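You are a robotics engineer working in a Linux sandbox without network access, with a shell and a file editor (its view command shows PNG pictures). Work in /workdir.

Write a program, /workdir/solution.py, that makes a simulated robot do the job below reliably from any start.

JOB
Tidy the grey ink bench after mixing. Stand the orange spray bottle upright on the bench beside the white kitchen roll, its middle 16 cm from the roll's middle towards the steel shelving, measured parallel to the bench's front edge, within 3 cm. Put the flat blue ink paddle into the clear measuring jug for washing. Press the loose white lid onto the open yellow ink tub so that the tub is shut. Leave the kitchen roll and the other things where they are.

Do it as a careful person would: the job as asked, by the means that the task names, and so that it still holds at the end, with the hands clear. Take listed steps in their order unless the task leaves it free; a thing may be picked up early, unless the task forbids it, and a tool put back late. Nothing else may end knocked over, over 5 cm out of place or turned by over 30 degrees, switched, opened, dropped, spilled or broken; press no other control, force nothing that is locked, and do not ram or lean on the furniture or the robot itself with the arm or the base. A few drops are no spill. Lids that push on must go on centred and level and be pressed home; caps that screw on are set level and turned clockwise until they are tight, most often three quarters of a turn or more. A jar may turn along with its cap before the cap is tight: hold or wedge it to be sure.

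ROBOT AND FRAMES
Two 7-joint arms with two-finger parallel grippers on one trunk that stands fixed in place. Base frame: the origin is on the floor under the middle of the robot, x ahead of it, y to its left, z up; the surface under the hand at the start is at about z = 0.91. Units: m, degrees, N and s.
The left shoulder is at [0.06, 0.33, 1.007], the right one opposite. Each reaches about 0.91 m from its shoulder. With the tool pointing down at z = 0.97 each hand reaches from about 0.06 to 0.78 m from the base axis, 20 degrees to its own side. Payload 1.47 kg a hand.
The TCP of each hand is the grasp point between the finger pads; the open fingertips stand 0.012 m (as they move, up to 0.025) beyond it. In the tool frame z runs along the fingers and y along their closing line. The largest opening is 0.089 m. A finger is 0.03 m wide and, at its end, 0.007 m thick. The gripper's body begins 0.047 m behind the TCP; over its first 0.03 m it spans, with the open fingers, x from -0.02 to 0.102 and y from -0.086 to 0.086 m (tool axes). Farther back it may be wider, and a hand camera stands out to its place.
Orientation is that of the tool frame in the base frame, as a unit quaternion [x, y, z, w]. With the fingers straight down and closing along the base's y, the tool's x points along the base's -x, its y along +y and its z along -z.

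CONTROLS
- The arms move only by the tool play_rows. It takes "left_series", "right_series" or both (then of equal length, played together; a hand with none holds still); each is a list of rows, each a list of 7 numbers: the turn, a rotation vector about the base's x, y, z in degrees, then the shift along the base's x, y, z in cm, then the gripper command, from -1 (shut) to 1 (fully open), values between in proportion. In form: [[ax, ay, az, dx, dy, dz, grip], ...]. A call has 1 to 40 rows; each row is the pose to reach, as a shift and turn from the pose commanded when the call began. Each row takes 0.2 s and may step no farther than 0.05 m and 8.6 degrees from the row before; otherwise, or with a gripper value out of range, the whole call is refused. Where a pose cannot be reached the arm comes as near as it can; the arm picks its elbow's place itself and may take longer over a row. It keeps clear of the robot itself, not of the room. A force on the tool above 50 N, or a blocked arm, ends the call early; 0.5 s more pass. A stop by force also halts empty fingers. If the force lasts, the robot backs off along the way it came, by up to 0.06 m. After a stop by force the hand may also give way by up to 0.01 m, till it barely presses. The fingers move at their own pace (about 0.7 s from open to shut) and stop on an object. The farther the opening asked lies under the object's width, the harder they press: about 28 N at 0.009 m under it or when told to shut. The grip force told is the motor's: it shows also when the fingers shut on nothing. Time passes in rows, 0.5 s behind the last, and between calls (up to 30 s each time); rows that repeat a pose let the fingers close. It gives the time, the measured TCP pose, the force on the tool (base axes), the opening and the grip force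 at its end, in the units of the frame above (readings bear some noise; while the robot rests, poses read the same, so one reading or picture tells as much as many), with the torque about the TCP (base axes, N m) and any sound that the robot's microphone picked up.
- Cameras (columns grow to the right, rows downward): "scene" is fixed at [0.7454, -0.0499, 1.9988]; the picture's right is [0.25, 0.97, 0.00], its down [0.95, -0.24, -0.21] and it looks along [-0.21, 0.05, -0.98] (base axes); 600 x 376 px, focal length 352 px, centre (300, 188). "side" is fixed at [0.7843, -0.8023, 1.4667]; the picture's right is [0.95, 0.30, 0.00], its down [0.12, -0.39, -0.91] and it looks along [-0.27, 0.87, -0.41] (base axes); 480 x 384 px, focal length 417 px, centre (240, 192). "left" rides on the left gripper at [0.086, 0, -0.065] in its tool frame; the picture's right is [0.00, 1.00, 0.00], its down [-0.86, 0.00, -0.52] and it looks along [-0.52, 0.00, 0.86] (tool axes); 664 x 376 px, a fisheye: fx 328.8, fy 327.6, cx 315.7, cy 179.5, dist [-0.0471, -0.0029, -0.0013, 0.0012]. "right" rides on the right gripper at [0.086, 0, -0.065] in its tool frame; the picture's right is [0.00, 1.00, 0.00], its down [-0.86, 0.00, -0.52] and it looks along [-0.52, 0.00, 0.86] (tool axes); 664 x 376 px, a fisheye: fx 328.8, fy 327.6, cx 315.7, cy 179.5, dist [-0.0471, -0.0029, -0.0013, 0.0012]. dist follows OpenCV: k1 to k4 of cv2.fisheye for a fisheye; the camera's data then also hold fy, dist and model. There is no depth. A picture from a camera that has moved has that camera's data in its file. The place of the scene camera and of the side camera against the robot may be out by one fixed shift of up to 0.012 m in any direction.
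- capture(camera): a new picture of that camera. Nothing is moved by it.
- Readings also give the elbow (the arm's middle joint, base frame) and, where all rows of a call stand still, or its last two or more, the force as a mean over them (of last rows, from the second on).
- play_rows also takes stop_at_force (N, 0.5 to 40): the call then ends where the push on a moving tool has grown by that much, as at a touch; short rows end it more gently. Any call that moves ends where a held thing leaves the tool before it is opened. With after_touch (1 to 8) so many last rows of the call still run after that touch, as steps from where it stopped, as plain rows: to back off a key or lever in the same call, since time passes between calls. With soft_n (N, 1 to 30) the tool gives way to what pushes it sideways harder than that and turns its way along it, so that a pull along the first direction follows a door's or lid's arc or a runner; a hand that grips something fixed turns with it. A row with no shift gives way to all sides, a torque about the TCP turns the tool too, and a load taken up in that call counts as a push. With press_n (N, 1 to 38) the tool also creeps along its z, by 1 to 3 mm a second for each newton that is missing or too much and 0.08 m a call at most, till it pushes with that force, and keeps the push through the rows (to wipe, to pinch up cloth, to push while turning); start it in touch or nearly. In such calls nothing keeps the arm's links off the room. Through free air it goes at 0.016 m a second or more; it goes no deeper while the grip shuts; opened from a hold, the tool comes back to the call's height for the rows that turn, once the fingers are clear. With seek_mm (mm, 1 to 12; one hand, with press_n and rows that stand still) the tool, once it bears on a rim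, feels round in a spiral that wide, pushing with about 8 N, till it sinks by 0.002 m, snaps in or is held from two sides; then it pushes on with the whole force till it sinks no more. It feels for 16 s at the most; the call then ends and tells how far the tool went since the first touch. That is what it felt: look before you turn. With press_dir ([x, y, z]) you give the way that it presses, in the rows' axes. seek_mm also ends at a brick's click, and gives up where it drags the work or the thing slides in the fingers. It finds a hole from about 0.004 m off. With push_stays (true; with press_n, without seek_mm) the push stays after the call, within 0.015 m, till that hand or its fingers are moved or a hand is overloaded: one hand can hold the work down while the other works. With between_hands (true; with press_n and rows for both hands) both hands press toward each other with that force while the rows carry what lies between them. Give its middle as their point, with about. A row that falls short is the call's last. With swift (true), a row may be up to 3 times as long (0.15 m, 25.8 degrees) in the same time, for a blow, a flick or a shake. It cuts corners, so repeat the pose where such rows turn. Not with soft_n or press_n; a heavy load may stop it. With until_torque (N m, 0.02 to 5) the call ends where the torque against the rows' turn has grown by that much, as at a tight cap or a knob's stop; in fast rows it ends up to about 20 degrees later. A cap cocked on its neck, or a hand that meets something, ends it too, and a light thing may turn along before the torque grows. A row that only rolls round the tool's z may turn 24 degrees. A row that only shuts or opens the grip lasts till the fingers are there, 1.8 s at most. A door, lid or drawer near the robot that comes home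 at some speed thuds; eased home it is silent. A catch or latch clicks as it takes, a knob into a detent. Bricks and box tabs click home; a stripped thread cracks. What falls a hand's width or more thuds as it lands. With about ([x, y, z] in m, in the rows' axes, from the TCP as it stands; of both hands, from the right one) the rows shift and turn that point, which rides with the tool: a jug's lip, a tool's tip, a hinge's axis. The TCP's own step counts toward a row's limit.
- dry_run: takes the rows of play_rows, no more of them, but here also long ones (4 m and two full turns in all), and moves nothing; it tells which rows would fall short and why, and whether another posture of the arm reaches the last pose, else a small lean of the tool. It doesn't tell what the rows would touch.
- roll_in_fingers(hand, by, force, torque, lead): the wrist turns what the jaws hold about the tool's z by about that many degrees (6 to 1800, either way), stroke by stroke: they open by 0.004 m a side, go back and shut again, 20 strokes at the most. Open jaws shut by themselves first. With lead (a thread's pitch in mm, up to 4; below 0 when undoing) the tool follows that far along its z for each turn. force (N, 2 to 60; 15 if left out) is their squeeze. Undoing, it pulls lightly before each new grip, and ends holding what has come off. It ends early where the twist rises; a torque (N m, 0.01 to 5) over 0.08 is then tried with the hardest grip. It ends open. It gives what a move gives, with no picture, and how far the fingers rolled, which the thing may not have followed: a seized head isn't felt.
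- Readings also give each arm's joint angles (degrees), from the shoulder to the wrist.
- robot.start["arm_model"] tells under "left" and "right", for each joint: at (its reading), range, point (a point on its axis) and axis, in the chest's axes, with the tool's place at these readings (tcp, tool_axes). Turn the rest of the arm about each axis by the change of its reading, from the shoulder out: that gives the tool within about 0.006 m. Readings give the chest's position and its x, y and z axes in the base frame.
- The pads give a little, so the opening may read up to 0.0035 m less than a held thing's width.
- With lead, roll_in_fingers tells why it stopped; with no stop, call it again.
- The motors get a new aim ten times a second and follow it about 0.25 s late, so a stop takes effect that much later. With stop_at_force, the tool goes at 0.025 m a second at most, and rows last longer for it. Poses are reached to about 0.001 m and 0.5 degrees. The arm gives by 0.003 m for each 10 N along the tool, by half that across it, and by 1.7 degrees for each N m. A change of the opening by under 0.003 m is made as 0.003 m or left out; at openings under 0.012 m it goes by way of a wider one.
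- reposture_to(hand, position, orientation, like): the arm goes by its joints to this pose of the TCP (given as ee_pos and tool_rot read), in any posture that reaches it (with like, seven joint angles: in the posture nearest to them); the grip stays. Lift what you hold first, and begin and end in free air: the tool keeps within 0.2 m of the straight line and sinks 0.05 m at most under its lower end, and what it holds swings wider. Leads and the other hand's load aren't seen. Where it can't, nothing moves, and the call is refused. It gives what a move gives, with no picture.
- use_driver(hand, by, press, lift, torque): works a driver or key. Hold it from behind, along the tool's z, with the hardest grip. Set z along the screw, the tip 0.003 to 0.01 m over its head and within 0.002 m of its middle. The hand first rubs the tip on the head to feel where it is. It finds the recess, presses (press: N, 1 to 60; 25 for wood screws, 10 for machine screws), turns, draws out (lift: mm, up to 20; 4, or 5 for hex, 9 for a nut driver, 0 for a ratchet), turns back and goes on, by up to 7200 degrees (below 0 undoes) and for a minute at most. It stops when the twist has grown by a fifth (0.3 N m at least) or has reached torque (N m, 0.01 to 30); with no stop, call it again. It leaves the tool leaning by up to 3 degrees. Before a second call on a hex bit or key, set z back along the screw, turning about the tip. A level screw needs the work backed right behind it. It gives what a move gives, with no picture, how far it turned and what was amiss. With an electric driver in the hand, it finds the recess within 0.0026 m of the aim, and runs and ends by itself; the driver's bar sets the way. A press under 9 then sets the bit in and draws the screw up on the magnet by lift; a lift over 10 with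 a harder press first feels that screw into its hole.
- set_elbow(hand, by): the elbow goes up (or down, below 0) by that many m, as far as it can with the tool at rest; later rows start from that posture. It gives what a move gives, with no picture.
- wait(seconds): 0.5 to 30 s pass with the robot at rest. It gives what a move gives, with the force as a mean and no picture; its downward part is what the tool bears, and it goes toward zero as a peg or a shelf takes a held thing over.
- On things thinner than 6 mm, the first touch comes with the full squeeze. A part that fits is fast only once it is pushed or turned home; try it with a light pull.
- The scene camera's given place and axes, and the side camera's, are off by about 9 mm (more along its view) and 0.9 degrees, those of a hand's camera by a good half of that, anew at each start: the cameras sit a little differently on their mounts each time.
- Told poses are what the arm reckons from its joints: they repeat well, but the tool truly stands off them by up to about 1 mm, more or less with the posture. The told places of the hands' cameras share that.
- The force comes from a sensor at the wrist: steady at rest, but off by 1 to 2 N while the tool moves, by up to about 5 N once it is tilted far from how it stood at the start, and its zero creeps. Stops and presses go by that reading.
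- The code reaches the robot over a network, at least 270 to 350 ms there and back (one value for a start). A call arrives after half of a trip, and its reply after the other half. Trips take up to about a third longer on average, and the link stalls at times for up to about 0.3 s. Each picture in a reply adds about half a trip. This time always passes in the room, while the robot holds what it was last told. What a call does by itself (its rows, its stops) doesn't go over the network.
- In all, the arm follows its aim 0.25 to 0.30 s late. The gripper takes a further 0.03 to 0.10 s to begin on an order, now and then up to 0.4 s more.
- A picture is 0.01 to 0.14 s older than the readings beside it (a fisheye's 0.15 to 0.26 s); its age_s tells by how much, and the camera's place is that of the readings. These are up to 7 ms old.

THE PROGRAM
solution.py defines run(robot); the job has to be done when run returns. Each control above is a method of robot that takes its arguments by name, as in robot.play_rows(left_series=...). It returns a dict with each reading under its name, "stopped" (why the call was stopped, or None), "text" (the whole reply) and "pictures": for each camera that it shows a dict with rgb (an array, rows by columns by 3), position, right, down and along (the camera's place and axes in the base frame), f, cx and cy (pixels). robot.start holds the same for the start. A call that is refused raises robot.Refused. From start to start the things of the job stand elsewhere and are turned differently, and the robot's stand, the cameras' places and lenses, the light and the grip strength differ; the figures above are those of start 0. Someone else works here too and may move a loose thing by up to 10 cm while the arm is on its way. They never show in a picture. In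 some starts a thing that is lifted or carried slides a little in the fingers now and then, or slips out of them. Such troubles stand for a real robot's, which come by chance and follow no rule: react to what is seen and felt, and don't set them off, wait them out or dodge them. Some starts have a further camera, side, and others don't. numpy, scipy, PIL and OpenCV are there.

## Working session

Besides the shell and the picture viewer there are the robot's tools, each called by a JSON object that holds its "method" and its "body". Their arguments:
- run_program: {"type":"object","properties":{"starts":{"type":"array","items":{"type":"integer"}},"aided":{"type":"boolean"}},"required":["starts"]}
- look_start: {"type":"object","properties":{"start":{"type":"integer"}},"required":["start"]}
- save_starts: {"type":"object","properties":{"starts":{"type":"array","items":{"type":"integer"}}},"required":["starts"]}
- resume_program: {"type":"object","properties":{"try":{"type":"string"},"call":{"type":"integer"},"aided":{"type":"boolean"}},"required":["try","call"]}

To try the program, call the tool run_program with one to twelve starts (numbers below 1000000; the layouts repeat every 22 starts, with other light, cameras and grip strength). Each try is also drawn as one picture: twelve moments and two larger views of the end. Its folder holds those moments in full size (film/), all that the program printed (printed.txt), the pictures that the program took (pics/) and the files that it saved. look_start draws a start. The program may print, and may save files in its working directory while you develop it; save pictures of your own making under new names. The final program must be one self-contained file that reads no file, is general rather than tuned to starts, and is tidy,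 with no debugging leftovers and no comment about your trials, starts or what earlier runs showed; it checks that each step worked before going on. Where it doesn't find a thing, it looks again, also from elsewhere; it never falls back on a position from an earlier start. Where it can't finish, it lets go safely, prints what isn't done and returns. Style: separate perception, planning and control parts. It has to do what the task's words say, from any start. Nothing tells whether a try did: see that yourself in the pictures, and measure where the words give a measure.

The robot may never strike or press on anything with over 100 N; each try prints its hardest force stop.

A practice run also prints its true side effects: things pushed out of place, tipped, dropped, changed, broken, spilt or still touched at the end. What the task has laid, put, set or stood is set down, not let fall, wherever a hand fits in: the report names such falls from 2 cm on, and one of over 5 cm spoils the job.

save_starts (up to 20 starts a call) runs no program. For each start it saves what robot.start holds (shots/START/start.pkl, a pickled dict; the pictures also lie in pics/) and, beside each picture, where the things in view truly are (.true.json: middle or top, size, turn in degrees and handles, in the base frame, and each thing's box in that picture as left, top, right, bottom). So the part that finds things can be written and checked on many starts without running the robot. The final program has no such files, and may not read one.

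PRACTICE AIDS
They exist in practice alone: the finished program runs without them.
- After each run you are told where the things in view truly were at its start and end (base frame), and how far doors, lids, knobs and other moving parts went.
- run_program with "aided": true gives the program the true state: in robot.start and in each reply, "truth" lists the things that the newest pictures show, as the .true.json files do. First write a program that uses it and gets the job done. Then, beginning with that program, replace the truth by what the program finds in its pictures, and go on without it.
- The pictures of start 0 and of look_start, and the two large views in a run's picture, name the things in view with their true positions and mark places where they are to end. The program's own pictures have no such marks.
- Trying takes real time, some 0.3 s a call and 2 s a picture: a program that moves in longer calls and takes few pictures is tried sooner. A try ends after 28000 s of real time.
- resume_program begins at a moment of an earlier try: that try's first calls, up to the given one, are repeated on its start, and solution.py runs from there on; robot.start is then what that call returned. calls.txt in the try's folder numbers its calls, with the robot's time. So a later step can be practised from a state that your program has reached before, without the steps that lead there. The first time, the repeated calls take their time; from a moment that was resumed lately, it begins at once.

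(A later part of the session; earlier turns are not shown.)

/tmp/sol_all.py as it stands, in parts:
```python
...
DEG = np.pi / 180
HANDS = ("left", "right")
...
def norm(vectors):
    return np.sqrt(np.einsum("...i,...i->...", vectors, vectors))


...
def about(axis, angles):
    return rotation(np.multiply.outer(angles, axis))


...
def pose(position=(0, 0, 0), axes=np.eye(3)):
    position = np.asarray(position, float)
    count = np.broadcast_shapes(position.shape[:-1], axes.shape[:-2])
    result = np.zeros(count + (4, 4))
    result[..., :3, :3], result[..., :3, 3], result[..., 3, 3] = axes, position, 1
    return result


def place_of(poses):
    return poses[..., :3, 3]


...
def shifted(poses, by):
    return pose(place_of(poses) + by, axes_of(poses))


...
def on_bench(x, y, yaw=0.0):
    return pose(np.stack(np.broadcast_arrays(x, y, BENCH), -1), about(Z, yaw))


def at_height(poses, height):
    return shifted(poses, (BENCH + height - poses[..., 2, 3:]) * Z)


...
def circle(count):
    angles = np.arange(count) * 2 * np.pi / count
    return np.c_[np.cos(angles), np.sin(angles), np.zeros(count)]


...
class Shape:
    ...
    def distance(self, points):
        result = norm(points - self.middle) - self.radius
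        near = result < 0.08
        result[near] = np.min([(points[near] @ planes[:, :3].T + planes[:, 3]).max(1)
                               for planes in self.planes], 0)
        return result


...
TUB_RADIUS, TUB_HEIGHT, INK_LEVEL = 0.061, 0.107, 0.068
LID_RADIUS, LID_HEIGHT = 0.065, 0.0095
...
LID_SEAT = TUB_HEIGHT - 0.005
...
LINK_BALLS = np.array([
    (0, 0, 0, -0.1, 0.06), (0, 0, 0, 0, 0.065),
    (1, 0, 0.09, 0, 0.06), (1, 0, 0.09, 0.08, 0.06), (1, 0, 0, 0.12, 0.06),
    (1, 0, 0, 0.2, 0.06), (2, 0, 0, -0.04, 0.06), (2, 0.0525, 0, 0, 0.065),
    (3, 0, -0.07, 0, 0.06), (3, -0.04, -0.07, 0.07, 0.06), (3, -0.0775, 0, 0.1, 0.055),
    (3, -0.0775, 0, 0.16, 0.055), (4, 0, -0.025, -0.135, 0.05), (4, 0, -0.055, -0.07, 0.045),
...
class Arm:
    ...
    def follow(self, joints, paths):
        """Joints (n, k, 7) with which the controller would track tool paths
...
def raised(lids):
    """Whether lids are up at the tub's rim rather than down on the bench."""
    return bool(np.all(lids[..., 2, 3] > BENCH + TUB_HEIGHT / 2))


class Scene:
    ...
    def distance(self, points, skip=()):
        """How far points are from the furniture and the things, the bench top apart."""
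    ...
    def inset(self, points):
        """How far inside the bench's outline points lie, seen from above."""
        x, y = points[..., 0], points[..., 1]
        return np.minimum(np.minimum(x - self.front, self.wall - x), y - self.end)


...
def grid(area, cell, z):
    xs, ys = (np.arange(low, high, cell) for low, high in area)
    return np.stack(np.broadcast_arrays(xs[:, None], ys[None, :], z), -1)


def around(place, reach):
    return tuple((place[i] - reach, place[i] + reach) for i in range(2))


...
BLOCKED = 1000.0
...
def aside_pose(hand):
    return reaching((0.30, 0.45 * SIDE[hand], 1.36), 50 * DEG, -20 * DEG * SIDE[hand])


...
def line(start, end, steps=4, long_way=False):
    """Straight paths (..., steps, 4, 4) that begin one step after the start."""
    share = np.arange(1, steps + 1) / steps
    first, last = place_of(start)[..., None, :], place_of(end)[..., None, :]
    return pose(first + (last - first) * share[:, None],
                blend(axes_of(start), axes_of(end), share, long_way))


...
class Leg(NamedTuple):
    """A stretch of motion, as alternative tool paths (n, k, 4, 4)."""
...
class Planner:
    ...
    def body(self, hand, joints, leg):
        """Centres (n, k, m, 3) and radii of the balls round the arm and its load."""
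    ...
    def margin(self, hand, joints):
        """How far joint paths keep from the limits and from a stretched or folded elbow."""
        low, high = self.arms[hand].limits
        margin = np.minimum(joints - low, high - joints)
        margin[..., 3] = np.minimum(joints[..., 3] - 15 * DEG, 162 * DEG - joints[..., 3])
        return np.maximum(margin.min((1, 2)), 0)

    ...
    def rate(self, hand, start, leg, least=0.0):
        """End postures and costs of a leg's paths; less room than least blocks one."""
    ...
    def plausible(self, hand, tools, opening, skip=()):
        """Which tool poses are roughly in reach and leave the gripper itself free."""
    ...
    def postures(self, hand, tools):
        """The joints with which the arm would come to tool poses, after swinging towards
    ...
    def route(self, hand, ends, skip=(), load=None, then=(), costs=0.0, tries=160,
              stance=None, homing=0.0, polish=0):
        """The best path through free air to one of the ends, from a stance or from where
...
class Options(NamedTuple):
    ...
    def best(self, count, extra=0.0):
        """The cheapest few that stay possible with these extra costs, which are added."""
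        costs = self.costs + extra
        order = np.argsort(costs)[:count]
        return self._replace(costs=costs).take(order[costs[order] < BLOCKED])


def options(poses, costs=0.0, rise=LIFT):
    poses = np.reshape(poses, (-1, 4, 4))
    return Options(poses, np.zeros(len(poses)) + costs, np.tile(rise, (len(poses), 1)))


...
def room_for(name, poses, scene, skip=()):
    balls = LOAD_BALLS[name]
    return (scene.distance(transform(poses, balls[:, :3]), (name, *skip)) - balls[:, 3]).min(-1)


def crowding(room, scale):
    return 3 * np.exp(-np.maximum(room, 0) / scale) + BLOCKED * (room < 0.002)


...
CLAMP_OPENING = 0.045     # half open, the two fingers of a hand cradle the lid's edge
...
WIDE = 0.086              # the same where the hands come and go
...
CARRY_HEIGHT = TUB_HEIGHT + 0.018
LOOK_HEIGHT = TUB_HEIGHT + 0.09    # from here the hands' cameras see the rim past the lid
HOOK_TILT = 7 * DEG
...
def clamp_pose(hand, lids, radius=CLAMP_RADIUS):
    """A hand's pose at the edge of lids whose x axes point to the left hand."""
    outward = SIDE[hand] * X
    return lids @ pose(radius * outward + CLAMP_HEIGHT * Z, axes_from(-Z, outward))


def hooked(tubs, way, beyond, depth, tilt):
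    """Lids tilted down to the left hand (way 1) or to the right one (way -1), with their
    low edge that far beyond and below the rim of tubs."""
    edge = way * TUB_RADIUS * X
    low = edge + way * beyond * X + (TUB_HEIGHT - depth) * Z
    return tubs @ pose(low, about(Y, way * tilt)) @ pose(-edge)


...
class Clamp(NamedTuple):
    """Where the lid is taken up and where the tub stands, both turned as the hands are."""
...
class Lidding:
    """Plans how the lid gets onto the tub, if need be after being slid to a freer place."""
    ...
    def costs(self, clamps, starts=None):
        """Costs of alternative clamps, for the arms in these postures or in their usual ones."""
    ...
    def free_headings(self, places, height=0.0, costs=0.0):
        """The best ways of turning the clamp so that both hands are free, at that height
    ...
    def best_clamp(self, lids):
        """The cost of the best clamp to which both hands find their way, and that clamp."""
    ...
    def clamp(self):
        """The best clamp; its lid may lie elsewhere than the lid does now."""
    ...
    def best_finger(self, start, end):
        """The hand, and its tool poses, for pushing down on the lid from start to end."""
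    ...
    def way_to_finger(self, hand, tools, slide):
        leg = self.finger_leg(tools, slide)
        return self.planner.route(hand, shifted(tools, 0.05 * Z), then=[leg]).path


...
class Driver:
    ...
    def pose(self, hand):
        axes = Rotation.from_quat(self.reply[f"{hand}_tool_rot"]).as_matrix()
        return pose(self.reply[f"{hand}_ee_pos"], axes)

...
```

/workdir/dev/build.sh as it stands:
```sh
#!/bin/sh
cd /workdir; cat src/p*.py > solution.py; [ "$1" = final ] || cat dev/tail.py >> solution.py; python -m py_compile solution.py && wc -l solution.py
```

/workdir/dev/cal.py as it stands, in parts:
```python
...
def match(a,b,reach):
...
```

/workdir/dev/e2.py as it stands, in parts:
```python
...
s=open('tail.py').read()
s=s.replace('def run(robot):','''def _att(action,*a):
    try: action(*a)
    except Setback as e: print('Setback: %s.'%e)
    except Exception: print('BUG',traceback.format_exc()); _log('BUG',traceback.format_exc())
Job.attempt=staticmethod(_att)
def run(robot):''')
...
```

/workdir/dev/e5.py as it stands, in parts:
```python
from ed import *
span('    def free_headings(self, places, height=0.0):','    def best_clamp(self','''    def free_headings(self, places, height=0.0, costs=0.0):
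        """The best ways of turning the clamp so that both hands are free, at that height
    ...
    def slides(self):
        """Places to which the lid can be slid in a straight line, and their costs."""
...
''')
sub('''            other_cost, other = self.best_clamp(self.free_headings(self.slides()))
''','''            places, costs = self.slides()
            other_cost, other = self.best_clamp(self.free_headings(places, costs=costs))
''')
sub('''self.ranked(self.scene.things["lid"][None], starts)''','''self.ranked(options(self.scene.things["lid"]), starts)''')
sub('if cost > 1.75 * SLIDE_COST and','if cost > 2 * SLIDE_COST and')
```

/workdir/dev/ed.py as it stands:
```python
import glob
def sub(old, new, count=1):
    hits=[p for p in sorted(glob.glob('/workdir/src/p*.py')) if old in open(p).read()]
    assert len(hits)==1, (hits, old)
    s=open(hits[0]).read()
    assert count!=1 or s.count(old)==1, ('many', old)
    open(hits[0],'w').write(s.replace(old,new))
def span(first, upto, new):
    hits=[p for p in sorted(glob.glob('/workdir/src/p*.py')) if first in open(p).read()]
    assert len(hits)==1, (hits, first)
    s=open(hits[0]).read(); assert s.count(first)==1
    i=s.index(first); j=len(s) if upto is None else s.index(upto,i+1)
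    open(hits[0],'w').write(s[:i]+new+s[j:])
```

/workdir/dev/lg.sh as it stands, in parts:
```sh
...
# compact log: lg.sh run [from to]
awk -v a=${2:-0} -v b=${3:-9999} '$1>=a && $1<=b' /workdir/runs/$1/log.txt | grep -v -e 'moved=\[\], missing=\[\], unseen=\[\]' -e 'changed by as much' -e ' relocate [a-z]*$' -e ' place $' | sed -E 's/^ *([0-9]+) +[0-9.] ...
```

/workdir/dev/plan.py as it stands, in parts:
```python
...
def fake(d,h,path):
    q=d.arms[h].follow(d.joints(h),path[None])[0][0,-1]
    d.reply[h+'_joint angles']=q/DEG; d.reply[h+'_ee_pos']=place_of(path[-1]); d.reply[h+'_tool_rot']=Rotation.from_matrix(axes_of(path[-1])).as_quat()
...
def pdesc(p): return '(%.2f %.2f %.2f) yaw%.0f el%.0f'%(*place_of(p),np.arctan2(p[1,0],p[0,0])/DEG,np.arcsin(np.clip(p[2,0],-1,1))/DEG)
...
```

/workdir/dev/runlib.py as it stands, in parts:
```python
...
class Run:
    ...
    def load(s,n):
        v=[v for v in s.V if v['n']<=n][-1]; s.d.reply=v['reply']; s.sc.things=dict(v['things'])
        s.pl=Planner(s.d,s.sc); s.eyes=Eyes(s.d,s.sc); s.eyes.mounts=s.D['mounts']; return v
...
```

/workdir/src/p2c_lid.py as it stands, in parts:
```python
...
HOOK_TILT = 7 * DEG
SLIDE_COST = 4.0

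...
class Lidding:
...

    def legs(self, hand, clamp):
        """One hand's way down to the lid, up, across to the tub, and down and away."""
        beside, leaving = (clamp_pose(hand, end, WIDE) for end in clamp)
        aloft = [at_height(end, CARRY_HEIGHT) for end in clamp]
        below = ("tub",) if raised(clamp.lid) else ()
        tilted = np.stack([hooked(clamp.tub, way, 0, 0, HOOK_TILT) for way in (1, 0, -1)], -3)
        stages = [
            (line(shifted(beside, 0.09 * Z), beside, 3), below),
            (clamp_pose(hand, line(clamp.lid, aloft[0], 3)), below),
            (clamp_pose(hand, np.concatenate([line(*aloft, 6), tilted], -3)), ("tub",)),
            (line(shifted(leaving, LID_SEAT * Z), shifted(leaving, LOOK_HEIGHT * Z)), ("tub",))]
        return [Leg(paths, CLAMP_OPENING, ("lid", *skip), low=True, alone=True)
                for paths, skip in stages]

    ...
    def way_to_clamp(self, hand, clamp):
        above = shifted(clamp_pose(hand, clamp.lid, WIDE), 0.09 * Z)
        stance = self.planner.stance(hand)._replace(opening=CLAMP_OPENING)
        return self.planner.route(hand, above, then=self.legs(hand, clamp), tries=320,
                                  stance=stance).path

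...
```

```bash
cd /workdir/dev; cat > t8.py <<'EOF'
from far2 import *
from plan import fake,gdesc,pdesc
r=Run('029_start21'); r.load(196)
for h in HANDS: fake(r.d,h,r.pl.route(h,aside_pose(h),homing=1).path)
L=Lidding(r.pl); S,C=L.slides()
F=L.free_headings(S,costs=C)
import collections; print(collections.Counter(pdesc(p).split()[3] for p in F.poses))
tub=r.sc.things['tub']
for x,y,a in ((.35,.30,90),(.35,.27,90),(.33,.27,90),(.36,.33,90),(.33,.27,105),(.35,.30,75),(.33,.22,90),(.42,.26,15),(.40,.24,30)):
    c=Clamp(on_bench(x,y,a*DEG)[None],pose(place_of(tub),about(Z,a*DEG))[None]); o=[]; qs=[]; B=[]
    for hand in HANDS:
        legs=L.legs(hand,c); q=r.pl.postures(hand,legs[0].paths[:,0]); qs.append(np.round(q[0]/DEG).astype(int).tolist())
        whole=legs[0]._replace(paths=np.concatenate([l.paths for l in legs],1)); B.append(r.pl.body(hand,r.pl.arms[hand].follow(q,whole.paths)[0],whole))
        for leg in legs:
            q,cost=r.pl.rate(hand,q,leg); o.append(min(99,round(float(cost[0]),1)))
    (l,s),(rr,_)=B; k=slice(-len(LINK_BALLS),None)
    ap=[(norm(A[:,:,k,None]-Bb[:,:,None])-s[k,None]-s).min((0,2,3)) for A,Bb in((l,rr),(rr,l))]
    print(x,y,a,o,L.costs(c),qs,np.round(np.minimum(*ap)[[0,2,5,11,14]],3))
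EOF
python t8.py
```

```text
Counter({'yaw0': 14, 'yaw15': 11, 'yaw-15': 6, 'yaw30': 4, 'yaw45': 2, 'yaw90': 2, 'yaw75': 1})
0.35 0.3 90 [0.5, 0.3, 0.3, 0.2, 0.4, 0.4, 0.5, 0.2] [2.6087] [[-23, -37, 10, 144, 6, 72, 73], [46, 31, 23, 72, -12, 79, 159]] [0.057 0.057 0.04  0.05  0.05 ]
0.35 0.27 90 [0.5, 0.4, 0.4, 0.2, 1.0, 0.6, 0.5, 0.2] [2.8271] [[-25, -39, 16, 145, 10, 73, 75], [41, 25, 26, 82, -11, 76, 157]] [0.059 0.059 0.042 0.05  0.05 ]
0.33 0.27 90 [0.6, 0.4, 0.4, 0.2, 0.5, 0.4, 0.5, 0.2] [3.4184] [[-25, -43, 15, 147, 11, 75, 74], [41, 23, 27, 85, -11, 75, 159]] [0.058 0.058 0.04  0.05  0.05 ]
0.36 0.33 90 [0.4, 0.3, 0.3, 0.2, 0.4, 99, 0.6, 0.2] [1000.] [[-21, -33, 4, 142, 2, 71, 72], [51, 39, 20, 58, -12, 84, 158]] [0.056 0.056 0.04  0.05  0.05 ]
0.33 0.27 105 [0.9, 0.5, 0.4, 0.3, 1.7, 1.0, 0.4, 0.2] [4.1711] [[-29, -50, 18, 150, 14, 79, 85], [43, 26, 24, 81, -10, 76, 142]] [0.072 0.072 0.05  0.05  0.05 ]
0.35 0.3 75 [0.4, 0.3, 0.4, 0.3, 99, 99, 99, 99] [1000.] [[-18, -32, 7, 141, 4, 70, 62], [84, 30, -29, 75, 14, 78, -199]] [0.042 0.042 0.024 0.05  0.05 ]
0.33 0.22 90 [0.6, 0.4, 0.4, 0.3, 2.9, 1.7, 0.5, 0.2] [3.9958] [[-28, -47, 25, 147, 18, 78, 76], [32, 14, 32, 97, -8, 71, 155]] [0.061 0.06  0.044 0.05  0.05 ]
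0.42 0.26 15 [0.6, 0.2, 0.3, 0.2, 0.2, 0.3, 0.4, 0.3] [1000.] [[-7, -6, 13, 118, 1, 67, 20], [76, 35, -19, 66, 11, 81, -137]] [-0.003 -0.003 -0.025 -0.006 -0.004]
0.4 0.24 30 [2.2, 2.2, 0.3, 0.2, 0.3, 0.3, 0.8, 0.5] [1000.] [[-12, -12, 17, 124, 4, 67, 33], [83, 25, -26, 82, 11, 76, -153]] [ 0.008  0.009 -0.012  0.01   0.014]
```

```bash
cd /workdir/dev; cat > e6.py <<'EOF'
from ed import *
span('    def legs(self, hand, clamp):','    def best_clamp(self','''    def legs(self, hand, lids, tubs=None):
        """One hand's way down to the lid and up, and then across to the tub and away."""
        beside, aloft = clamp_pose(hand, lids, WIDE), at_height(lids, CARRY_HEIGHT)
        below = ("tub",) if raised(lids) else ()
        stages = [(line(shifted(beside, 0.09 * Z), beside, 3), below),
                  (clamp_pose(hand, line(lids, aloft, 3)), below)]
        if tubs is not None:
            across = line(aloft, at_height(tubs, CARRY_HEIGHT), 6)
            tilted = np.stack([hooked(tubs, way, 0, 0, HOOK_TILT) for way in (1, 0, -1)], -3)
            away = line(at_height(tubs, LID_SEAT), at_height(tubs, LOOK_HEIGHT))
            stages += [(clamp_pose(hand, np.concatenate([across, tilted], -3)), ("tub",)),
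                       (clamp_pose(hand, away, WIDE), ("tub",))]
        return [Leg(paths, CLAMP_OPENING, ("lid", *skip), low=True, alone=True)
                for paths, skip in stages]

    def costs(self, lids, tubs=None, starts=None):
        """Costs of alternative clamps, for the arms in these postures or in their usual ones."""
        total, bodies = 0, []
        for hand in HANDS:
            legs = self.legs(hand, lids, tubs)
            joints = starts[hand] if starts else self.planner.postures(hand, legs[0].paths[:, 0])
            whole = legs[0]._replace(paths=np.concatenate([leg.paths for leg in legs], 1))
            postures = self.planner.arms[hand].follow(joints, whole.paths)[0]
            bodies.append(self.planner.body(hand, postures, whole))
            total = total + 4 * np.exp(-self.planner.margin(hand, postures) / (8 * DEG))
            for leg in legs:
                joints, cost = self.planner.rate(hand, joints, leg)
                total = total + cost / 4
        (left, sizes), (right, _) = bodies
        links = slice(-len(LINK_BALLS), None)
        apart = [norm(arm[:, :, links, None] - other[:, :, None]) - sizes[links, None] - sizes
                 for arm, other in ((left, right), (right, left))]
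        total += crowding(np.min(apart, (0, 2, 3, 4)), 0.012)
        return np.where(total < BLOCKED / 4, total, BLOCKED)

    def free_headings(self, places, height=0.0):
        """For places on the bench, all ways of turning the clamp that leave the hands free."""
        poses = pose(places[:, None], about(Z, np.arange(-15, 196, 15) * DEG)).reshape(-1, 4, 4)
        free = [self.planner.plausible(hand, clamp_pose(hand, shifted(poses, height * Z), WIDE),
                                       CLAMP_OPENING, ("lid",)) for hand in HANDS]
        return poses[free[0] & free[1]]

    def slides(self):
        """Places to which the lid can be slid in a straight line."""
        here = place_of(self.scene.things["lid"])
        places = grid(around(here, 0.21), 0.02, here[2]).reshape(-1, 3)
        room = room_for("lid", line(pose(here), pose(places), 12), self.scene).min(1)
        least = min(0.01, room_for("lid", pose(here), self.scene))
        return places[(room >= least) & (self.scene.inset(places) > LID_RADIUS - 0.015)]

    def ranked(self, lids, starts=None):
        """The best few clamps that begin at one of these poses, each after its cost."""
        tubs = self.free_headings(place_of(self.scene.things["tub"])[None], TUB_HEIGHT)
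        lids = lids[self.planner.random.permutation(len(lids))[:600]]
        if not len(lids):
            return []
        slid = norm(place_of(lids - self.scene.things["lid"]))
        overhang = np.maximum(LID_RADIUS + 0.02 - self.scene.inset(place_of(lids)), 0)
        sliding = 12 * slid + 60 * overhang
        lids = options(lids, self.costs(lids, starts=starts) + sliding).best(40)
        turned = 1 - lids.poses[:, :3, 0] @ tubs[:, :3, 0].T
        first, last = np.nonzero(turned < 0.8)
        if not len(first):
            return []
        clamps = Clamp(lids.poses[first], tubs[last])
        carried = line(*(at_height(end, CARRY_HEIGHT) for end in clamps), 8)
        costs = (lids.costs[first] + self.costs(*clamps, starts) + 2 * turned[first, last]
                 + crowding(room_for("lid", carried, self.scene, ("tub",)).min(1), 0.005))
        return [(costs[i], Clamp(clamps.lid[i], clamps.tub[i]))
                for i in np.argsort(costs)[:10] if costs[i] < BLOCKED]

''')
sub('''            places, costs = self.slides()
            other_cost, other = self.best_clamp(self.free_headings(places, costs=costs))
''','''            other_cost, other = self.best_clamp(self.free_headings(self.slides()))
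''')
sub('''self.ranked(options(self.scene.things["lid"]), starts)''','''self.ranked(self.scene.things["lid"][None], starts)''')
sub('then=self.legs(hand, clamp), tries','then=self.legs(hand, *clamp), tries')
sub('SLIDE_COST = 4.0','SLIDE_COST = 5.0')
EOF
python e6.py; ./build.sh; cat > t7.py <<'EOF'
from far2 import *
from plan import fake,gdesc,pdesc
for name,n in (('029_start21',196),('027_start12',132)):
    r=Run(name); r.load(n)
    for h in HANDS: fake(r.d,h,r.pl.route(h,aside_pose(h),homing=1).path)
    L=Lidding(r.pl); t=time.time()
    S=L.slides()
    F=L.free_headings(S); print(len(S),len(F),time.time()-t)
    for cost,c in L.ranked(F)[:5]: print(round(cost,2),pdesc(c.lid),pdesc(c.tub))
    t=time.time(); c=L.clamp(); print('->',pdesc(c.lid),pdesc(c.tub),time.time()-t)
EOF
python t7.py
```

```text
2457 solution.py
88 267 0.2833130359649658
5.81 (0.36 0.32 0.91) yaw90 el0 (0.47 0.12 0.91) yaw90 el0
5.85 (0.36 0.30 0.91) yaw90 el0 (0.47 0.12 0.91) yaw90 el0
5.88 (0.36 0.32 0.91) yaw90 el0 (0.47 0.12 0.91) yaw105 el0
5.92 (0.36 0.30 0.91) yaw90 el0 (0.47 0.12 0.91) yaw105 el0
5.93 (0.36 0.32 0.91) yaw90 el0 (0.47 0.12 0.91) yaw75 el0
-> (0.36 0.32 0.91) yaw90 el0 (0.47 0.12 0.91) yaw90 el0 1.9850077629089355
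137 741 0.30832409858703613
1.53 (0.49 0.19 0.91) yaw105 el0 (0.37 -0.04 0.91) yaw90 el0
1.53 (0.49 0.17 0.91) yaw90 el0 (0.37 -0.04 0.91) yaw90 el0
1.53 (0.49 0.19 0.91) yaw105 el0 (0.37 -0.04 0.91) yaw105 el0
1.56 (0.51 0.19 0.91) yaw90 el0 (0.37 -0.04 0.91) yaw90 el0
1.61 (0.49 0.17 0.91) yaw105 el0 (0.37 -0.04 0.91) yaw105 el0
-> (0.50 0.20 0.91) yaw90 el0 (0.37 -0.04 0.91) yaw90 el0 1.1531383991241455
```

```bash
cd /workdir/dev; cat > t9.py <<'EOF'
from far2 import *
from plan import fake,gdesc,pdesc
import re
runs={}
for f in sorted(glob.glob('/workdir/runs/0*_start*/dev.pkl')):
    d=os.path.dirname(f); k=int(d.split('start')[1])%22
    m=[l for l in open(d+'/log.txt') if re.match(r' *\d+ +[\d.]+ +clamp',l)]
    if m: runs[k]=(os.path.basename(d),int(m[0].split()[0]))
part=int(sys.argv[1]); rng=np.random.default_rng(part)
for k in sorted(runs)[part::2]:
    name,n=runs[k]
    try: r=Run(name); r.load(n)
    except Exception as e: print(k,name,'skip',repr(e)[:50]); continue
    for h in HANDS: fake(r.d,h,r.pl.route(h,aside_pose(h),homing=1).path)
    L=Lidding(r.pl); base=dict(r.sc.things); out=[]
    if 'lid' not in base or 'tub' not in base: print(k,'no lid'); continue
    for trial in range(9):
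        r.sc.things.update(base); what=''
        if trial:
            what=('lid','tub')[trial%2]
            for _ in range(200):
                a=rng.uniform(0,7); P=shifted(base[what],rng.uniform(.05,.1)*np.array([np.cos(a),np.sin(a),0]))
                if r.sc.inset(place_of(P))>0.07 and r.sc.distance(place_of(P)+circle(24)*.068+0.006*Z,(what,)).min()>0.003: break
            else: continue
            r.sc.things[what]=P
        try:
            c=L.clamp(); s=norm(place_of(c.lid-r.sc.things['lid'])); out.append('%.0f/%.0f'%(s*100,np.arctan2(c.lid[1,0],c.lid[0,0])/DEG))
            if s>0.001:
                top=place_of(r.sc.things['lid'])+LID_HEIGHT*Z; sl=place_of(c.lid-r.sc.things['lid'])
                h,tools=L.best_finger(top,top+sl); L.way_to_finger(h,tools,sl)
        except Setback as e: out.append('FAIL(%s lid%s tub%s)'%(str(e)[:18],place_of(r.sc.things['lid'])[:2].round(2),place_of(r.sc.things['tub'])[:2].round(2)))
    print(k,name,' '.join(out),flush=True)
EOF
export OMP_NUM_THREADS=1 OPENBLAS_NUM_THREADS=1; (python t9.py 0 > /tmp/o0 2>&1 &  python t9.py 1 > /tmp/o1 2>&1; wait); cat /tmp/o0 /tmp/o1
```

```text
0 029_start44 0/105 0/120 7/105 0/105 0/90 0/105 0/105 0/120 6/90
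2 029_start46 1/90 3/90 0/90 FAIL(the hands cannot g lid[0.45 0.27] tub[ 0.42 -0.01]) 0/90 0/75 3/90 0/75 0/90
4 029_start48 0/120 3/120 0/90 0/105 0/90 0/105 0/45 0/90 9/75
6 015_start6 0/90 0/90 4/90 0/120 4/90 6/90 0/90 0/75 0/105
8 015_start8 0/105 0/105 0/90 0/120 0/90 0/135 0/90 0/120 4/105
10 015_start10 7/120 0/105 0/120 FAIL(the hands cannot g lid[0.5  0.02] tub[ 0.54 -0.15]) 4/105 0/105 13/120 9/75 7/120
12 027_start12 0/90 0/90 7/90 0/90 0/90 0/105 5/90 0/105 0/105
14 028_start14 0/105 0/120 0/105 0/120 0/90 0/105 0/120 0/120 7/90
16 022_start16 0/75 FAIL(the hands cannot g lid[0.55 0.17] tub[ 0.57 -0.12]) 0/120 FAIL(the hands cannot g lid[0.55 0.17] tub[ 0.59 -0.1 ]) 10/90 9/90 0/60 FAIL(the hands cannot g lid[0.55 0.17] tub[ 0.59 -0.2 ]) 0/120
18 028_start18 0/90 9/90 0/105 11/90 0/135 9/90 0/120 0/75 5/105
20 029_start20 0/120 0/105 0/135 0/105 4/120 0/75 9/90 0/90 0/90
1 029_start45 4/90 0/75 5/90 FAIL(the hands cannot g lid[0.55 0.19] tub[ 0.56 -0.19]) 0/90 FAIL(the hands cannot g lid[0.55 0.19] tub[ 0.54 -0.22]) 3/90 3/90 9/90
3 029_start47 10/90 0/75 0/75 11/90 11/90 11/90 16/90 13/90 7/90
5 029_start49 0/90 0/120 0/105 0/105 7/90 0/90 0/75 0/90 5/90
7 015_start7 0/90 0/120 0/120 FAIL(the hands cannot g lid[0.45 0.08] tub[ 0.48 -0.22]) 0/75 FAIL(the hands cannot g lid[0.45 0.08] tub[ 0.49 -0.27]) 0/105 FAIL(the hands cannot g lid[0.45 0.08] tub[ 0.44 -0.27]) 3/90
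9 022_start9 0/90 FAIL(the hands cannot g lid[0.55 0.14] tub[ 0.53 -0.17]) 0/90 FAIL(the hands cannot g lid[0.55 0.14] tub[ 0.49 -0.2 ]) 0/90 0/105 0/90 FAIL(the hands cannot g lid[0.55 0.14] tub[ 0.47 -0.21]) 3/90
11 022_start11 0/120 7/135 0/105 0/135 0/135 0/90 0/120 5/120 0/105
13 027_start13 0/75 0/120 5/90 FAIL(the hands cannot g lid[0.5  0.15] tub[ 0.58 -0.17]) 0/75 FAIL(the hands cannot g lid[0.5  0.15] tub[ 0.52 -0.18]) 5/90 3/135 0/75
15 027_start15 10/90 13/90 15/90 9/90 9/90 9/90 12/90 0/75 0/75
17 028_start17 0/105 0/90 3/90 0/105 5/90 0/90 4/90 0/90 0/120
19 028_start19 0/120 0/75 0/90 0/75 8/90 9/90 15/90 5/120 3/90
21 029_start21 10/90 12/105 13/90 0/75 0/90 12/105 5/90 0/75 3/90
```

```bash
cd /workdir/dev; cat > t10.py <<'EOF'
from far2 import *
from plan import fake,gdesc,pdesc
import re
for name,xy in (('029_start46',(.42,-.01)),('022_start16',(.57,-.12)),('029_start45',(.56,-.19)),('015_start7',(.48,-.22)),('022_start9',(.49,-.2)),('027_start13',(.52,-.18))):
    n=int([l for l in open('/workdir/runs/%s/log.txt'%name) if re.match(r' *\d+ +[\d.]+ +clamp',l)][0].split()[0])
    r=Run(name); r.load(n)
    for h in HANDS: fake(r.d,h,r.pl.route(h,aside_pose(h),homing=1).path)
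    L=Lidding(r.pl); r.sc.things['tub']=on_bench(*xy); T=r.sc.things
    print(name,xy,'jug',pdesc(T['jug']),'paddle',pdesc(T['paddle']))
    tubs=L.free_headings(place_of(T['tub'])[None],TUB_HEIGHT); print('  tubs',[int(round(np.arctan2(t[1,0],t[0,0])/DEG)) for t in tubs])
    print('  ranked',[(round(c,1),pdesc(k.lid)[-10:-4],pdesc(k.tub)[-10:-4]) for c,k in L.ranked(L.free_headings(L.slides()))[:3]])
    for a in (60,75,90,105,120,135):
        c=Clamp(pose(place_of(T['lid']),about(Z,a*DEG))[None],on_bench(*xy,a*DEG)[None]); o=[]; qs=[]
        for hand in HANDS:
            legs=L.legs(hand,*c); q=r.pl.postures(hand,legs[0].paths[:,0])
            for leg in legs:
                q,cost=r.pl.rate(hand,q,leg); o.append(min(99,round(float(cost[0]),1)))
            qs.append(np.round(q[0]/DEG).astype(int).tolist())
        print('   ',a,o,L.costs(*c),qs[0])
EOF
python t10.py
```

```text
029_start46 (0.42, -0.01) jug (0.53 -0.07 0.91) yaw-51 el0 paddle (0.56 -0.07 1.02) yaw179 el-58
  tubs [30, 45, 60, 75, 90]
  ranked []
    60 [1.0, 0.7, 0.7, 0.4, 99, 99, 99, 99] [1000.] [1, 3, 34, 87, -2, 91, 95]
    75 [0.4, 0.2, 0.5, 0.2, 0.7, 0.6, 1.1, 0.4] [2.8139] [-7, -3, 39, 92, 2, 90, 108]
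    90 [0.2, 0.2, 0.4, 0.3, 0.5, 99, 10.1, 1.0] [1000.] [-15, -9, 45, 96, 6, 90, 120]
    105 [0.3, 0.2, 0.5, 0.3, 0.3, 99, 99, 99] [1000.] [-24, -16, 51, 99, 13, 91, 131]
    120 [0.3, 0.3, 0.5, 0.4, 99, 99, 99, 99] [1000.] [-28, -22, 54, 101, 18, 93, 144]
    135 [0.4, 0.3, 0.6, 0.5, 99, 99, 99, 99] [1000.] [-33, -29, 56, 101, 24, 95, 157]
022_start16 (0.57, -0.12) jug (0.84 -0.17 0.91) yaw70 el0 paddle (0.82 -0.15 1.03) yaw-30 el-63
  tubs [60, 75, 90, 105, 120, 135, 150, 165, -165]
  ranked []
    60 [0.2, 0.2, 99, 99, 99, 99, 99, 99] [1000.] [32, 47, 11, 26, -9, 107, 97]
    75 [0.2, 0.2, 99, 99, 0.2, 0.3, 0.4, 0.2] [1000.] [30, 46, 23, 26, -18, 110, 115]
    90 [0.2, 0.2, 99, 99, 0.3, 0.4, 0.4, 0.2] [1000.] [35, 54, 32, 7, -30, 119, 130]
    105 [0.2, 0.2, 99, 99, 0.3, 99, 99, 99] [1000.] [23, 44, 44, 31, -32, 111, 151]
    120 [0.3, 0.3, 99, 99, 0.8, 99, 99, 99] [1000.] [20, 42, 53, 37, -35, 110, 171]
    135 [0.3, 0.3, 99, 99, 99, 99, 99, 0.2] [1000.] [18, 41, 57, 42, -36, 109, 189]
029_start45 (0.56, -0.19) jug (0.89 -0.11 0.91) yaw-101 el0 paddle (0.87 -0.09 1.02) yaw-28 el-59
  tubs [90, 105, 120, 135, 150, 165, 180]
  ranked []
    60 [99, 99, 99, 99, 99, 99, 99, 99] [1000.] [35, 46, 17, 32, -14, 103, 105]
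    75 [5.1, 1.0, 99, 99, 0.3, 0.6, 99, 0.2] [1000.] [35, 39, 10, 43, -7, 98, 119]
    90 [1.4, 0.6, 99, 99, 0.2, 99, 99, 99] [1000.] [41, 57, 12, 7, -12, 116, 133]
    105 [0.5, 0.5, 99, 99, 0.3, 99, 99, 99] [1000.] [39, 53, 31, 15, -27, 115, 153]
    120 [0.2, 0.3, 99, 99, 99, 99, 99, 0.2] [1000.] [36, 43, 29, 33, -21, 108, 172]
    135 [0.3, 0.3, 99, 99, 99, 99, 99, 99] [1000.] [37, 45, 35, 30, -26, 110, 190]
015_start7 (0.48, -0.22) jug (0.83 -0.28 0.91) yaw136 el0 paddle (0.81 -0.26 1.02) yaw-40 el-60
  tubs [60, 75, 90, 105, 120, 135, 150, 165, 180, -165]
  ranked []
    60 [99, 99, 99, 99, 0.6, 0.7, 0.4, 0.2] [1000.] [48, 59, 14, 2, -16, 118, 107]
    75 [0.4, 0.4, 99, 99, 0.2, 0.3, 0.3, 0.2] [1000.] [42, 46, 25, 26, -20, 110, 127]
    90 [0.3, 0.3, 99, 99, 0.2, 0.2, 0.3, 0.2] [1000.] [-131, -54, 139, 8, 38, 120, 133]
    105 [0.4, 0.3, 99, 99, 0.2, 0.2, 0.3, 0.2] [1000.] [-123, -49, 135, 20, 36, 116, 147]
    120 [0.6, 0.4, 99, 99, 0.3, 0.2, 0.3, 0.2] [1000.] [-117, -50, 119, 21, 50, 118, 162]
    135 [99, 99, 99, 99, 5.7, 0.2, 0.3, 0.2] [1000.] [-114, -52, 109, 22, 58, 119, 178]
022_start9 (0.49, -0.2) jug (0.70 -0.18 0.91) yaw-42 el0 paddle (0.68 -0.17 1.01) yaw-78 el-60
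  tubs [60, 75, 90, 105, 120, 135, 150, 165, 180, -165]
  ranked []
    60 [99, 99, 99, 99, 0.7, 0.7, 0.6, 0.2] [1000.] [46, 58, 15, 3, -16, 118, 106]
    75 [1.2, 0.8, 99, 99, 0.2, 0.3, 0.4, 0.2] [1000.] [35, 45, 38, 29, -29, 111, 129]
    90 [0.7, 0.3, 99, 99, 0.2, 0.2, 0.4, 0.2] [1000.] [35, 46, 44, 27, -33, 113, 145]
    105 [0.4, 0.3, 99, 99, 0.2, 0.3, 0.5, 0.2] [1000.] [33, 45, 51, 30, -37, 113, 163]
    120 [0.3, 0.3, 99, 99, 0.4, 99, 0.8, 0.2] [1000.] [29, 42, 56, 39, -36, 110, 182]
    135 [0.4, 0.4, 99, 99, 99, 99, 5.4, 0.2] [1000.] [-107, -42, 123, 39, 37, 110, 174]
027_start13 (0.52, -0.18) jug (0.76 -0.15 0.91) yaw88 el0 paddle (0.75 -0.18 1.02) yaw59 el-61
  tubs [60, 75, 90, 105, 120, 135, 150, 180, -165]
  ranked []
    60 [0.2, 0.2, 99, 99, 99, 99, 99, 99] [1000.] [39, 47, 14, 26, -12, 108, 104]
    75 [0.2, 0.2, 99, 99, 0.3, 0.3, 0.4, 0.2] [1000.] [38, 49, 15, 20, -12, 112, 120]
    90 [0.2, 0.2, 99, 99, 0.2, 0.2, 0.3, 0.2] [1000.] [44, 55, 33, 5, -33, 121, 136]
    105 [0.3, 0.3, 99, 99, 0.2, 0.2, 0.3, 0.2] [1000.] [38, 51, 49, 16, -41, 118, 156]
    120 [0.3, 0.3, 99, 99, 0.3, 0.2, 0.3, 0.2] [1000.] [-117, -45, 125, 33, 39, 112, 155]
    135 [0.3, 0.3, 99, 99, 5.8, 0.9, 99, 99] [1000.] [-112, -45, 119, 35, 42, 112, 170]
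```

```bash
cd /workdir/dev; cat > dist.py <<'EOF'
import glob,pickle,os,sys,numpy as np
seen={}
for f in sorted(glob.glob('/workdir/runs/0*_start*/dev.pkl')):
    nm=os.path.basename(os.path.dirname(f))
    if nm<(sys.argv[1] if len(sys.argv)>1 else '0'): continue
    try: D=pickle.load(open(f,'rb'))
    except Exception: continue
    last={}; ev=[]
    for v in D['views']:
        for n,t in v['truth'].items():
            if n in last and last[n][3]!=t[3]:
                d=np.linalg.norm(t[0]-last[n][0])
                held=min(v['reply']['left_gripper_width'],v['reply']['right_gripper_width'])
                near=min(np.linalg.norm(np.array(r[h+'_ee_pos'])-c) for h in('left','right') for r,c in ((v['reply'],t[0]),(prev['reply'],last[n][0])))
                if d>0.02 and (n in('roll','jug','tub','brush') or (near>0.11 and abs(t[0][2]-last[n][0][2])<0.003 and d<0.12)): ev.append('%s@%d %.0fcm'%(n,v['n'],d*100))
            last[n]=t
        prev=v
    print(nm,ev) if ev else None
    seen[int(nm.split('start')[1])]=1
print(len(seen),'starts')
EOF
python dist.py; (python plan.py > /tmp/plan_new.txt 2>&1 &)
```

```text
015_start9 ['brush@77 7cm', 'brush@236 2cm']
022_start16 ['paddle@216 8cm']
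28 starts
```

```bash
cd /workdir/runs; grep -h "is not where it was\|nowhere\|no longer" 0*/printed.txt | sort | uniq -c; grep -l "is not where it was" 0*/printed.txt | tr '\n' ' '; for f in $(grep -l "is not where it was" 0*/printed.txt); do echo $f $(grep "is not where" $f | head -3); done; cat /workdir/start0/pics/000_scene.json | head -30; ls /workdir /workdir/shots/0
```

```text
      1     raise Setback(f"the {name} is not where it was")
      1 <run_path>.Setback: the brush is not where it was
     23 Setback: the bottle is no longer before the fingers.
      2 Setback: the brush is not where it was.
      5 Setback: the lid is no longer between the hands.
      3 Setback: the paddle is no longer before the fingers.
      2 Setback: the paddle is not where it was.
     12 Setback: the roll is not where it was.
      8 Setback: the roll is nowhere to be seen.
      1 Setback: the tub is not where it was.
      7 Setback: there is nowhere to put the paddle as it is held.
      2 bottle: the brush is not where it was
      1 lid: the brush is not where it was
      1 paddle: the paddle is not where it was
012_start0/printed.txt 012_start1/printed.txt 014_start1/printed.txt 015_start6/printed.txt 015_start9/printed.txt 022_start16/printed.txt 022_start4/printed.txt 027_start14/printed.txt 012_start0/printed.txt bottle: the brush is not where it was bottle: the brush is not where it was paddle: the paddle is not where it was
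012_start1/printed.txt raise Setback(f"the {name} is not where it was") <run_path>.Setback: the brush is not where it was
014_start1/printed.txt Setback: the paddle is not where it was.
015_start6/printed.txt Setback: the roll is not where it was.
015_start9/printed.txt Setback: the brush is not where it was. Setback: the brush is not where it was.
022_start16/printed.txt Setback: the roll is not where it was. Setback: the roll is not where it was. Setback: the roll is not where it was.
022_start4/printed.txt Setback: the tub is not where it was.
027_start14/printed.txt Setback: the paddle is not where it was.
{"position": [0.7454, -0.0499, 1.9988], "right": [0.2459, 0.9693, 0.0], "down": [0.9473, -0.2403, -0.2118], "along": [-0.2053, 0.0521, -0.9773], "f": 351.6, "cx": 300.0, "cy": 188.0, "age_s": 0.06}/workdir:
__pycache__
dev
pics
runs
shots
solution.py
src
src_bak0
src_bak1
src_bak2
src_bak3
start0

/workdir/shots/0:
pics
start.pkl
```

```bash
cd /workdir; awk '$1>=222 && $1<=310' runs/029_start44/log.txt | cut -c1-190 | grep -v 'moved=\[\], missing=\[\], unseen=\[\]' | sed -E 's/\[[0-9.]+s\]//; s/ +/ /g'; sed -n 245,268p runs/029_start44/calls.txt | cut -c1-200
```

```text
227 566.9 measure -> lid True 0.82 (0.386 -0.154 1.013) yaw75 el-0 err[-0.3, -1.3, 0.4](age0) 
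228 572.7 clamp -> (0.386 -0.154 1.013) yaw60 el0 (0.390 -0.151 0.910) yaw60 el0 
228 572.7 bring 
234 587.6 measure -> lid True 0.88 (0.386 -0.154 1.013) yaw75 el-0 err[0.2, -1.2, 0.4](age0) 
238 595.4 measure -> lid True 0.65 (0.385 -0.154 1.013) yaw75 el-0 err[-1.0, -0.7, 0.4](age0) 
240 599.5 carry -> (0.387 -0.154 1.013) yaw60 el-0 r0.0759 sq2.8 dz-0.4 Fz 0.5 0.1 
241 600.6 carry -> (0.387 -0.153 1.013) yaw60 el-0 r0.0755 sq6.3 dz0.5 Fz 0.3 1.1 
242 601.6 carry -> (0.387 -0.154 1.013) yaw60 el-0 r0.0753 sq10.4 dz-0.2 Fz 1.4 2.2 
243 602.7 carry -> (0.387 -0.153 1.013) yaw60 el-0 r0.0753 sq15.5 dz-0.1 Fz 0.9 1.3 
243 602.7 deliver 
244 605.1 carry -> (0.390 -0.151 1.106) yaw60 el-0 r0.0752 sq15.4 dz-0.5 Fz 0.1 0.0 
248 605.1 measure -> tub True 0.78 (0.387 -0.153 0.910) yaw75 el-0 err[-0.3, -0.2, -0.5](age0) 
254 618.4 ! play_rows {'stopped': 'stopped in row 3 (left hand): the held thing left the tool; the commanded pose is now the measured one'}
258 624.7 hook True 1 calls 10 borne 1.5 (0.385 -0.157 1.013) yaw60 el-0
259 626.0 carry -> (0.384 -0.158 1.013) yaw59 el-0 r0.0751 sq16.7 dz-0.9 Fz 0.8 0.7 
260 627.3 carry -> (0.385 -0.157 1.012) yaw59 el-0 r0.0753 sq17.9 dz-0.1 Fz 3.1 6.0 
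261 629.3 carry -> (0.381 -0.160 1.012) yaw61 el-0 r0.0858 sq0.2 dz-2.0 Fz 0.1 0.1 
262 631.3 relocate lid
270 658.3 measure -> lid True 0.83 (0.381 -0.161 1.012) yaw59 el-0 err[0.2, -0.6, 0.2](age0) 
271 664.2 clamp -> (0.381 -0.161 1.012) yaw60 el0 (0.385 -0.157 0.910) yaw60 el0 
271 664.2 bring 
277 678.7 measure -> lid True 0.86 (0.381 -0.161 1.012) yaw59 el-0 err[0.1, -0.6, 0.2](age0) 
281 686.4 measure -> lid True 0.65 (0.379 -0.160 1.012) yaw59 el-0 err[-1.6, -0.0, 0.2](age0) 
283 690.8 carry -> (0.381 -0.160 1.012) yaw60 el-0 r0.0752 sq1.0 dz0.3 Fz 0.5 0.1 
284 691.8 carry -> (0.382 -0.160 1.013) yaw60 el-0 r0.0750 sq5.2 dz0.9 Fz 0.2 -0.3 
285 692.9 carry -> (0.382 -0.160 1.012) yaw60 el-0 r0.0748 sq9.6 dz0.3 Fz 0.4 0.1 
286 694.0 carry -> (0.382 -0.160 1.012) yaw60 el-0 r0.0749 sq14.7 dz-0.1 Fz 0.9 -0.3 
286 694.0 deliver 
287 696.4 carry -> (0.386 -0.158 1.107) yaw60 el-0 r0.0747 sq16.1 dz0.3 Fz 0.0 -0.6 
291 696.4 measure -> tub True 0.76 (0.383 -0.160 0.910) yaw59 el-0 err[2.0, 0.0, -0.5](age0) 
297 712.0 hook True 1 calls 6 borne 0.5 (0.380 -0.165 1.013) yaw60 el-0
298 713.3 carry -> (0.380 -0.165 1.012) yaw60 el-0 r0.0747 sq16.6 dz1.3 Fz 0.0 -0.4 
299 714.5 carry -> (0.381 -0.165 1.012) yaw60 el-0 r0.0747 sq17.1 dz0.4 Fz 1.7 2.2 
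300 716.5 carry -> (0.377 -0.168 1.013) yaw61 el-0 r0.0865 sq-0.1 dz-3.1 Fz 0.3 -0.3 
301 718.6 relocate lid
309 747.3 measure -> lid True 0.79 (0.377 -0.169 1.012) yaw60 el-0 err[1.4, -1.8, -0.5](age0) 
310 753.3 press 
245 605.5 s capture
246 606.0 s capture
247 606.4 s capture
248 606.9 s capture
249 609.6 s play_rows
250 611.2 s play_rows
251 612.4 s play_rows
252 614.6 s play_rows
253 618.4 s play_rows
254 620.1 s play_rows
255 621.1 s play_rows
256 622.1 s play_rows
257 623.3 s play_rows
258 624.7 s play_rows
259 626.0 s play_rows
260 627.3 s play_rows
261 629.3 s play_rows
262 631.3 s play_rows
263 639.2 s play_rows
264 645.8 s play_rows
265 646.1 s capture
266 646.5 s capture
267 652.3 s play_rows
268 652.6 s capture
```

```bash
cd /workdir; cat > solution.py <<'EOF'
import numpy as np
np.set_printoptions(precision=4,suppress=True,linewidth=200)
def show(t,r):
    print(t,r.get('stopped'))
    for h in('left','right'):
        print('   ',h,np.array(r[h+'_ee_pos']),np.array(r[h+'_force']),np.array(r[h+'_ft_torque']),np.array(r[h+'_tool_rot']),np.round(r[h+'_joint angles']))
    print('    tub',[t['centre'] for t in r.get('truth',[]) if 'tub' in t['name']],[k for k in r if 'reach' in k or 'short' in k])
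def run(robot):
    show('start',robot.start)
    u=np.array([np.cos(np.pi/3),np.sin(np.pi/3),0])
    for d in (0,0.15,0.15,0.15,0.3,0.5):
        r=robot.play_rows(left_series=[[0,0,0,*(d*u),0.0147]]*2,right_series=[[0,0,0,*(-d*u),0.0147]]*2); show(d,r)
    print(r['text'][:600])
EOF
```

```text
(no output)
```

{"method": "resume_program", "body": {"try": "029_start44", "call": 299, "aided": true}}

```text
start 44: the program ran to its end; ended at 722 s after 6 calls; force stops 0; side effects: none; picture: runs/030_start44/film.png
truly, at the start (base frame, m): small spray bottle middle [0.826, -0.002, 0.932], turned 105.0 degrees; ink bench worktop top [0.638, 0.05, 0.91], turned -90.0 degrees; blue ink paddle middle [0.363, 0.08, 0.916], turned 90.0 degrees; measuring jug middle [0.717, -0.242, 0.982], turned 179.0 degrees; yellow ink tub middle [0.391, -0.145, 0.964], turned -159.0 degrees; yellow ink tub lid middle [0.478, 0.07, 0.915], turned 90.0 degrees; kitchen roll middle [0.652, 0.391, 1.025], turned 90.0 degrees
truly, at the end (base frame, m): small spray bottle middle [0.66, 0.23, 1.022], turned 153.0 degrees; ink bench worktop top [0.638, 0.05, 0.91], turned -90.0 degrees; blue ink paddle middle [0.761, -0.243, 1.02], turned 167.0 degrees; measuring jug middle [0.717, -0.242, 0.982], turned 179.0 degrees; yellow ink tub middle [0.377, -0.168, 0.964], turned -156.0 degrees; yellow ink tub lid middle [0.376, -0.168, 1.017], turned 69.0 degrees; scrubbing brush middle [0.637, -0.014, 0.952], turned 89.0 degrees; sponge middle [0.55, -0.37, 0.926]; mixing cup middle [0.45, -0.5, 0.955], turned 90.0 degrees; mixing cup middle [0.6, -0.5, 0.955], turned 90.0 degrees; small spray bottle trigger middle [0.687, 0.216, 1.09], turned to -0.0 degrees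 (shut 0.0, open 20.0)
truly, parts that move: kitchen scale tare button slides from 0 (shut) to 2 (open) mm: -0 at the start, -0 to -0 on the way, -0 at the end; small spray bottle trigger turns from 0 (shut) to 20 (open) degrees: -0 at the start, -0 to -0 on the way, -0 at the end; top ink bench drawer slides from 0 (shut) to 475 (open) mm: 0 at the start, 0 to 0 on the way, 0 at the end; second ink bench drawer slides from 0 (shut) to 475 (open) mm: 0 at the start, 0 to 0 on the way, 0 at the end; left ink bench cupboard door turns from 0 (shut) to 94 (open) degrees: 0 at the start, 0 to 0 on the way, 0 at the end
.0368] [-12.  -13.8   2.2] [-0.12  0.22  0.35] [-0.498  0.867  0.001  0.   ] [ -4. -38.  17. 137.  11.  80. 128.]
    tub [[0.38, -0.165, 0.964], [0.38, -0.165, 1.017]] []
0.15 None
    left [ 0.4177 -0.1008  1.037 ] [10.9 10.5  1.2] [ 0.25 -0.26  0.3 ] [0.867 0.499 0.001 0.001] [ 43.  16.   9.  85.  -3.  79. 112.]
    right [ 0.3422 -0.23    1.0368] [-11.7 -11.3   2.2] [-0.04  0.23  0.38] [-0.499  0.866  0.     0.003] [ -4. -38.  17. 137.  11.  80. 128.]
    tub [[0.38, -0.165, 0.964], [0.38, -0.165, 1.017]] []
0.15 None
    left [ 0.4172 -0.1008  1.0369] [9.6 8.2 0.9] [ 0.2  -0.25  0.33] [ 0.867  0.498 -0.001  0.002] [ 43.  16.   9.  85.  -2.  78. 112.]
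    right [ 0.3417 -0.2304  1.037 ] [-8.9 -8.   1.2] [-0.02  0.22  0.3 ] [-0.499  0.867 -0.001  0.004] [ -4. -38.  17. 137.  11.  79. 128.]
    tub [[0.38, -0.165, 0.964], [0.379, -0.165, 1.017]] []
0.15 None
    left [ 0.4166 -0.1008  1.0369] [8.1 6.6 1. ] [ 0.16 -0.22  0.3 ] [ 0.868  0.496 -0.001  0.003] [ 43.  16.   9.  85.  -2.  78. 111.]
    right [ 0.3415 -0.2316  1.037 ] [-7.4 -6.4  0.7] [-0.01  0.19  0.24] [-0.499  0.867  0.     0.005] [ -4. -38.  17. 137.  11.  79. 128.]
    tub [[0.379, -0.166, 0.964], [0.379, -0.166, 1.017]] []
0.3 None
    left [ 0.4154 -0.1006  1.037 ] [4.4 4.1 1. ] [ 0.09 -0.18  0.18] [ 0.87   0.492 -0.003  0.004] [ 43.  16.   9.  86.  -2.  78. 111.]
    right [ 0.3412 -0.2333  1.0375] [-4.3 -4.   0.5] [0.02 0.11 0.14] [-0.497  0.868 -0.001  0.007] [ -4. -39.  17. 138.  11.  79. 128.]
    tub [[0.378, -0.167, 0.964], [0.378, -0.167, 1.018]] []
0.5 None
    left [ 0.4132 -0.0993  1.0358] [-0.1 -0.5  0.1] [ 0.07 -0.01  0.01] [ 0.873  0.487 -0.007  0.003] [ 42.  16.   9.  86.  -2.  78. 110.]
    right [ 0.3397 -0.2364  1.0378] [ 0.1 -0.6  0. ] [ 0.08  0.02 -0.01] [-0.495  0.869  0.     0.011] [ -4. -40.  16. 138.  11.  79. 128.]
    tub [[0.377, -0.168, 0.964], [0.376, -0.168, 1.017]] []
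time_s: 722.0
left_ee_pos: [0.4132, -0.0993, 1.0358]
left_tool_rot: [0.873, 0.487, -0.007, 0.003]
left_force: [-0.1, -0.5, 0.1]
left_ft_torque: [0.07, -0.01, 0.01]
left_gripper_width: 0.0452
left_finger_force: 0.2
left_joint angles: [42.4, 15.5, 9.3, 86.3, -1.7, 78.2, 110.0]
left_elbow: [0.149, 0.2371, 1.2751]
right_ee_pos: [0.3397, -0.2364, 1.0378]
right_tool_rot: [-0.495, 0.869, 0.0, 0.011]
right_force: [0.1, -0.6, 0.0]
right_ft_torque: [0.08, 0.02, -0.01]
right_gripper_width: 0.0448
right_finger_force: 0.0
right_joint angles: [-4.0, -39.6, 16.4, 138.1, 11.0, 79.3, 127.5]
right_elbow: [-0.08
```

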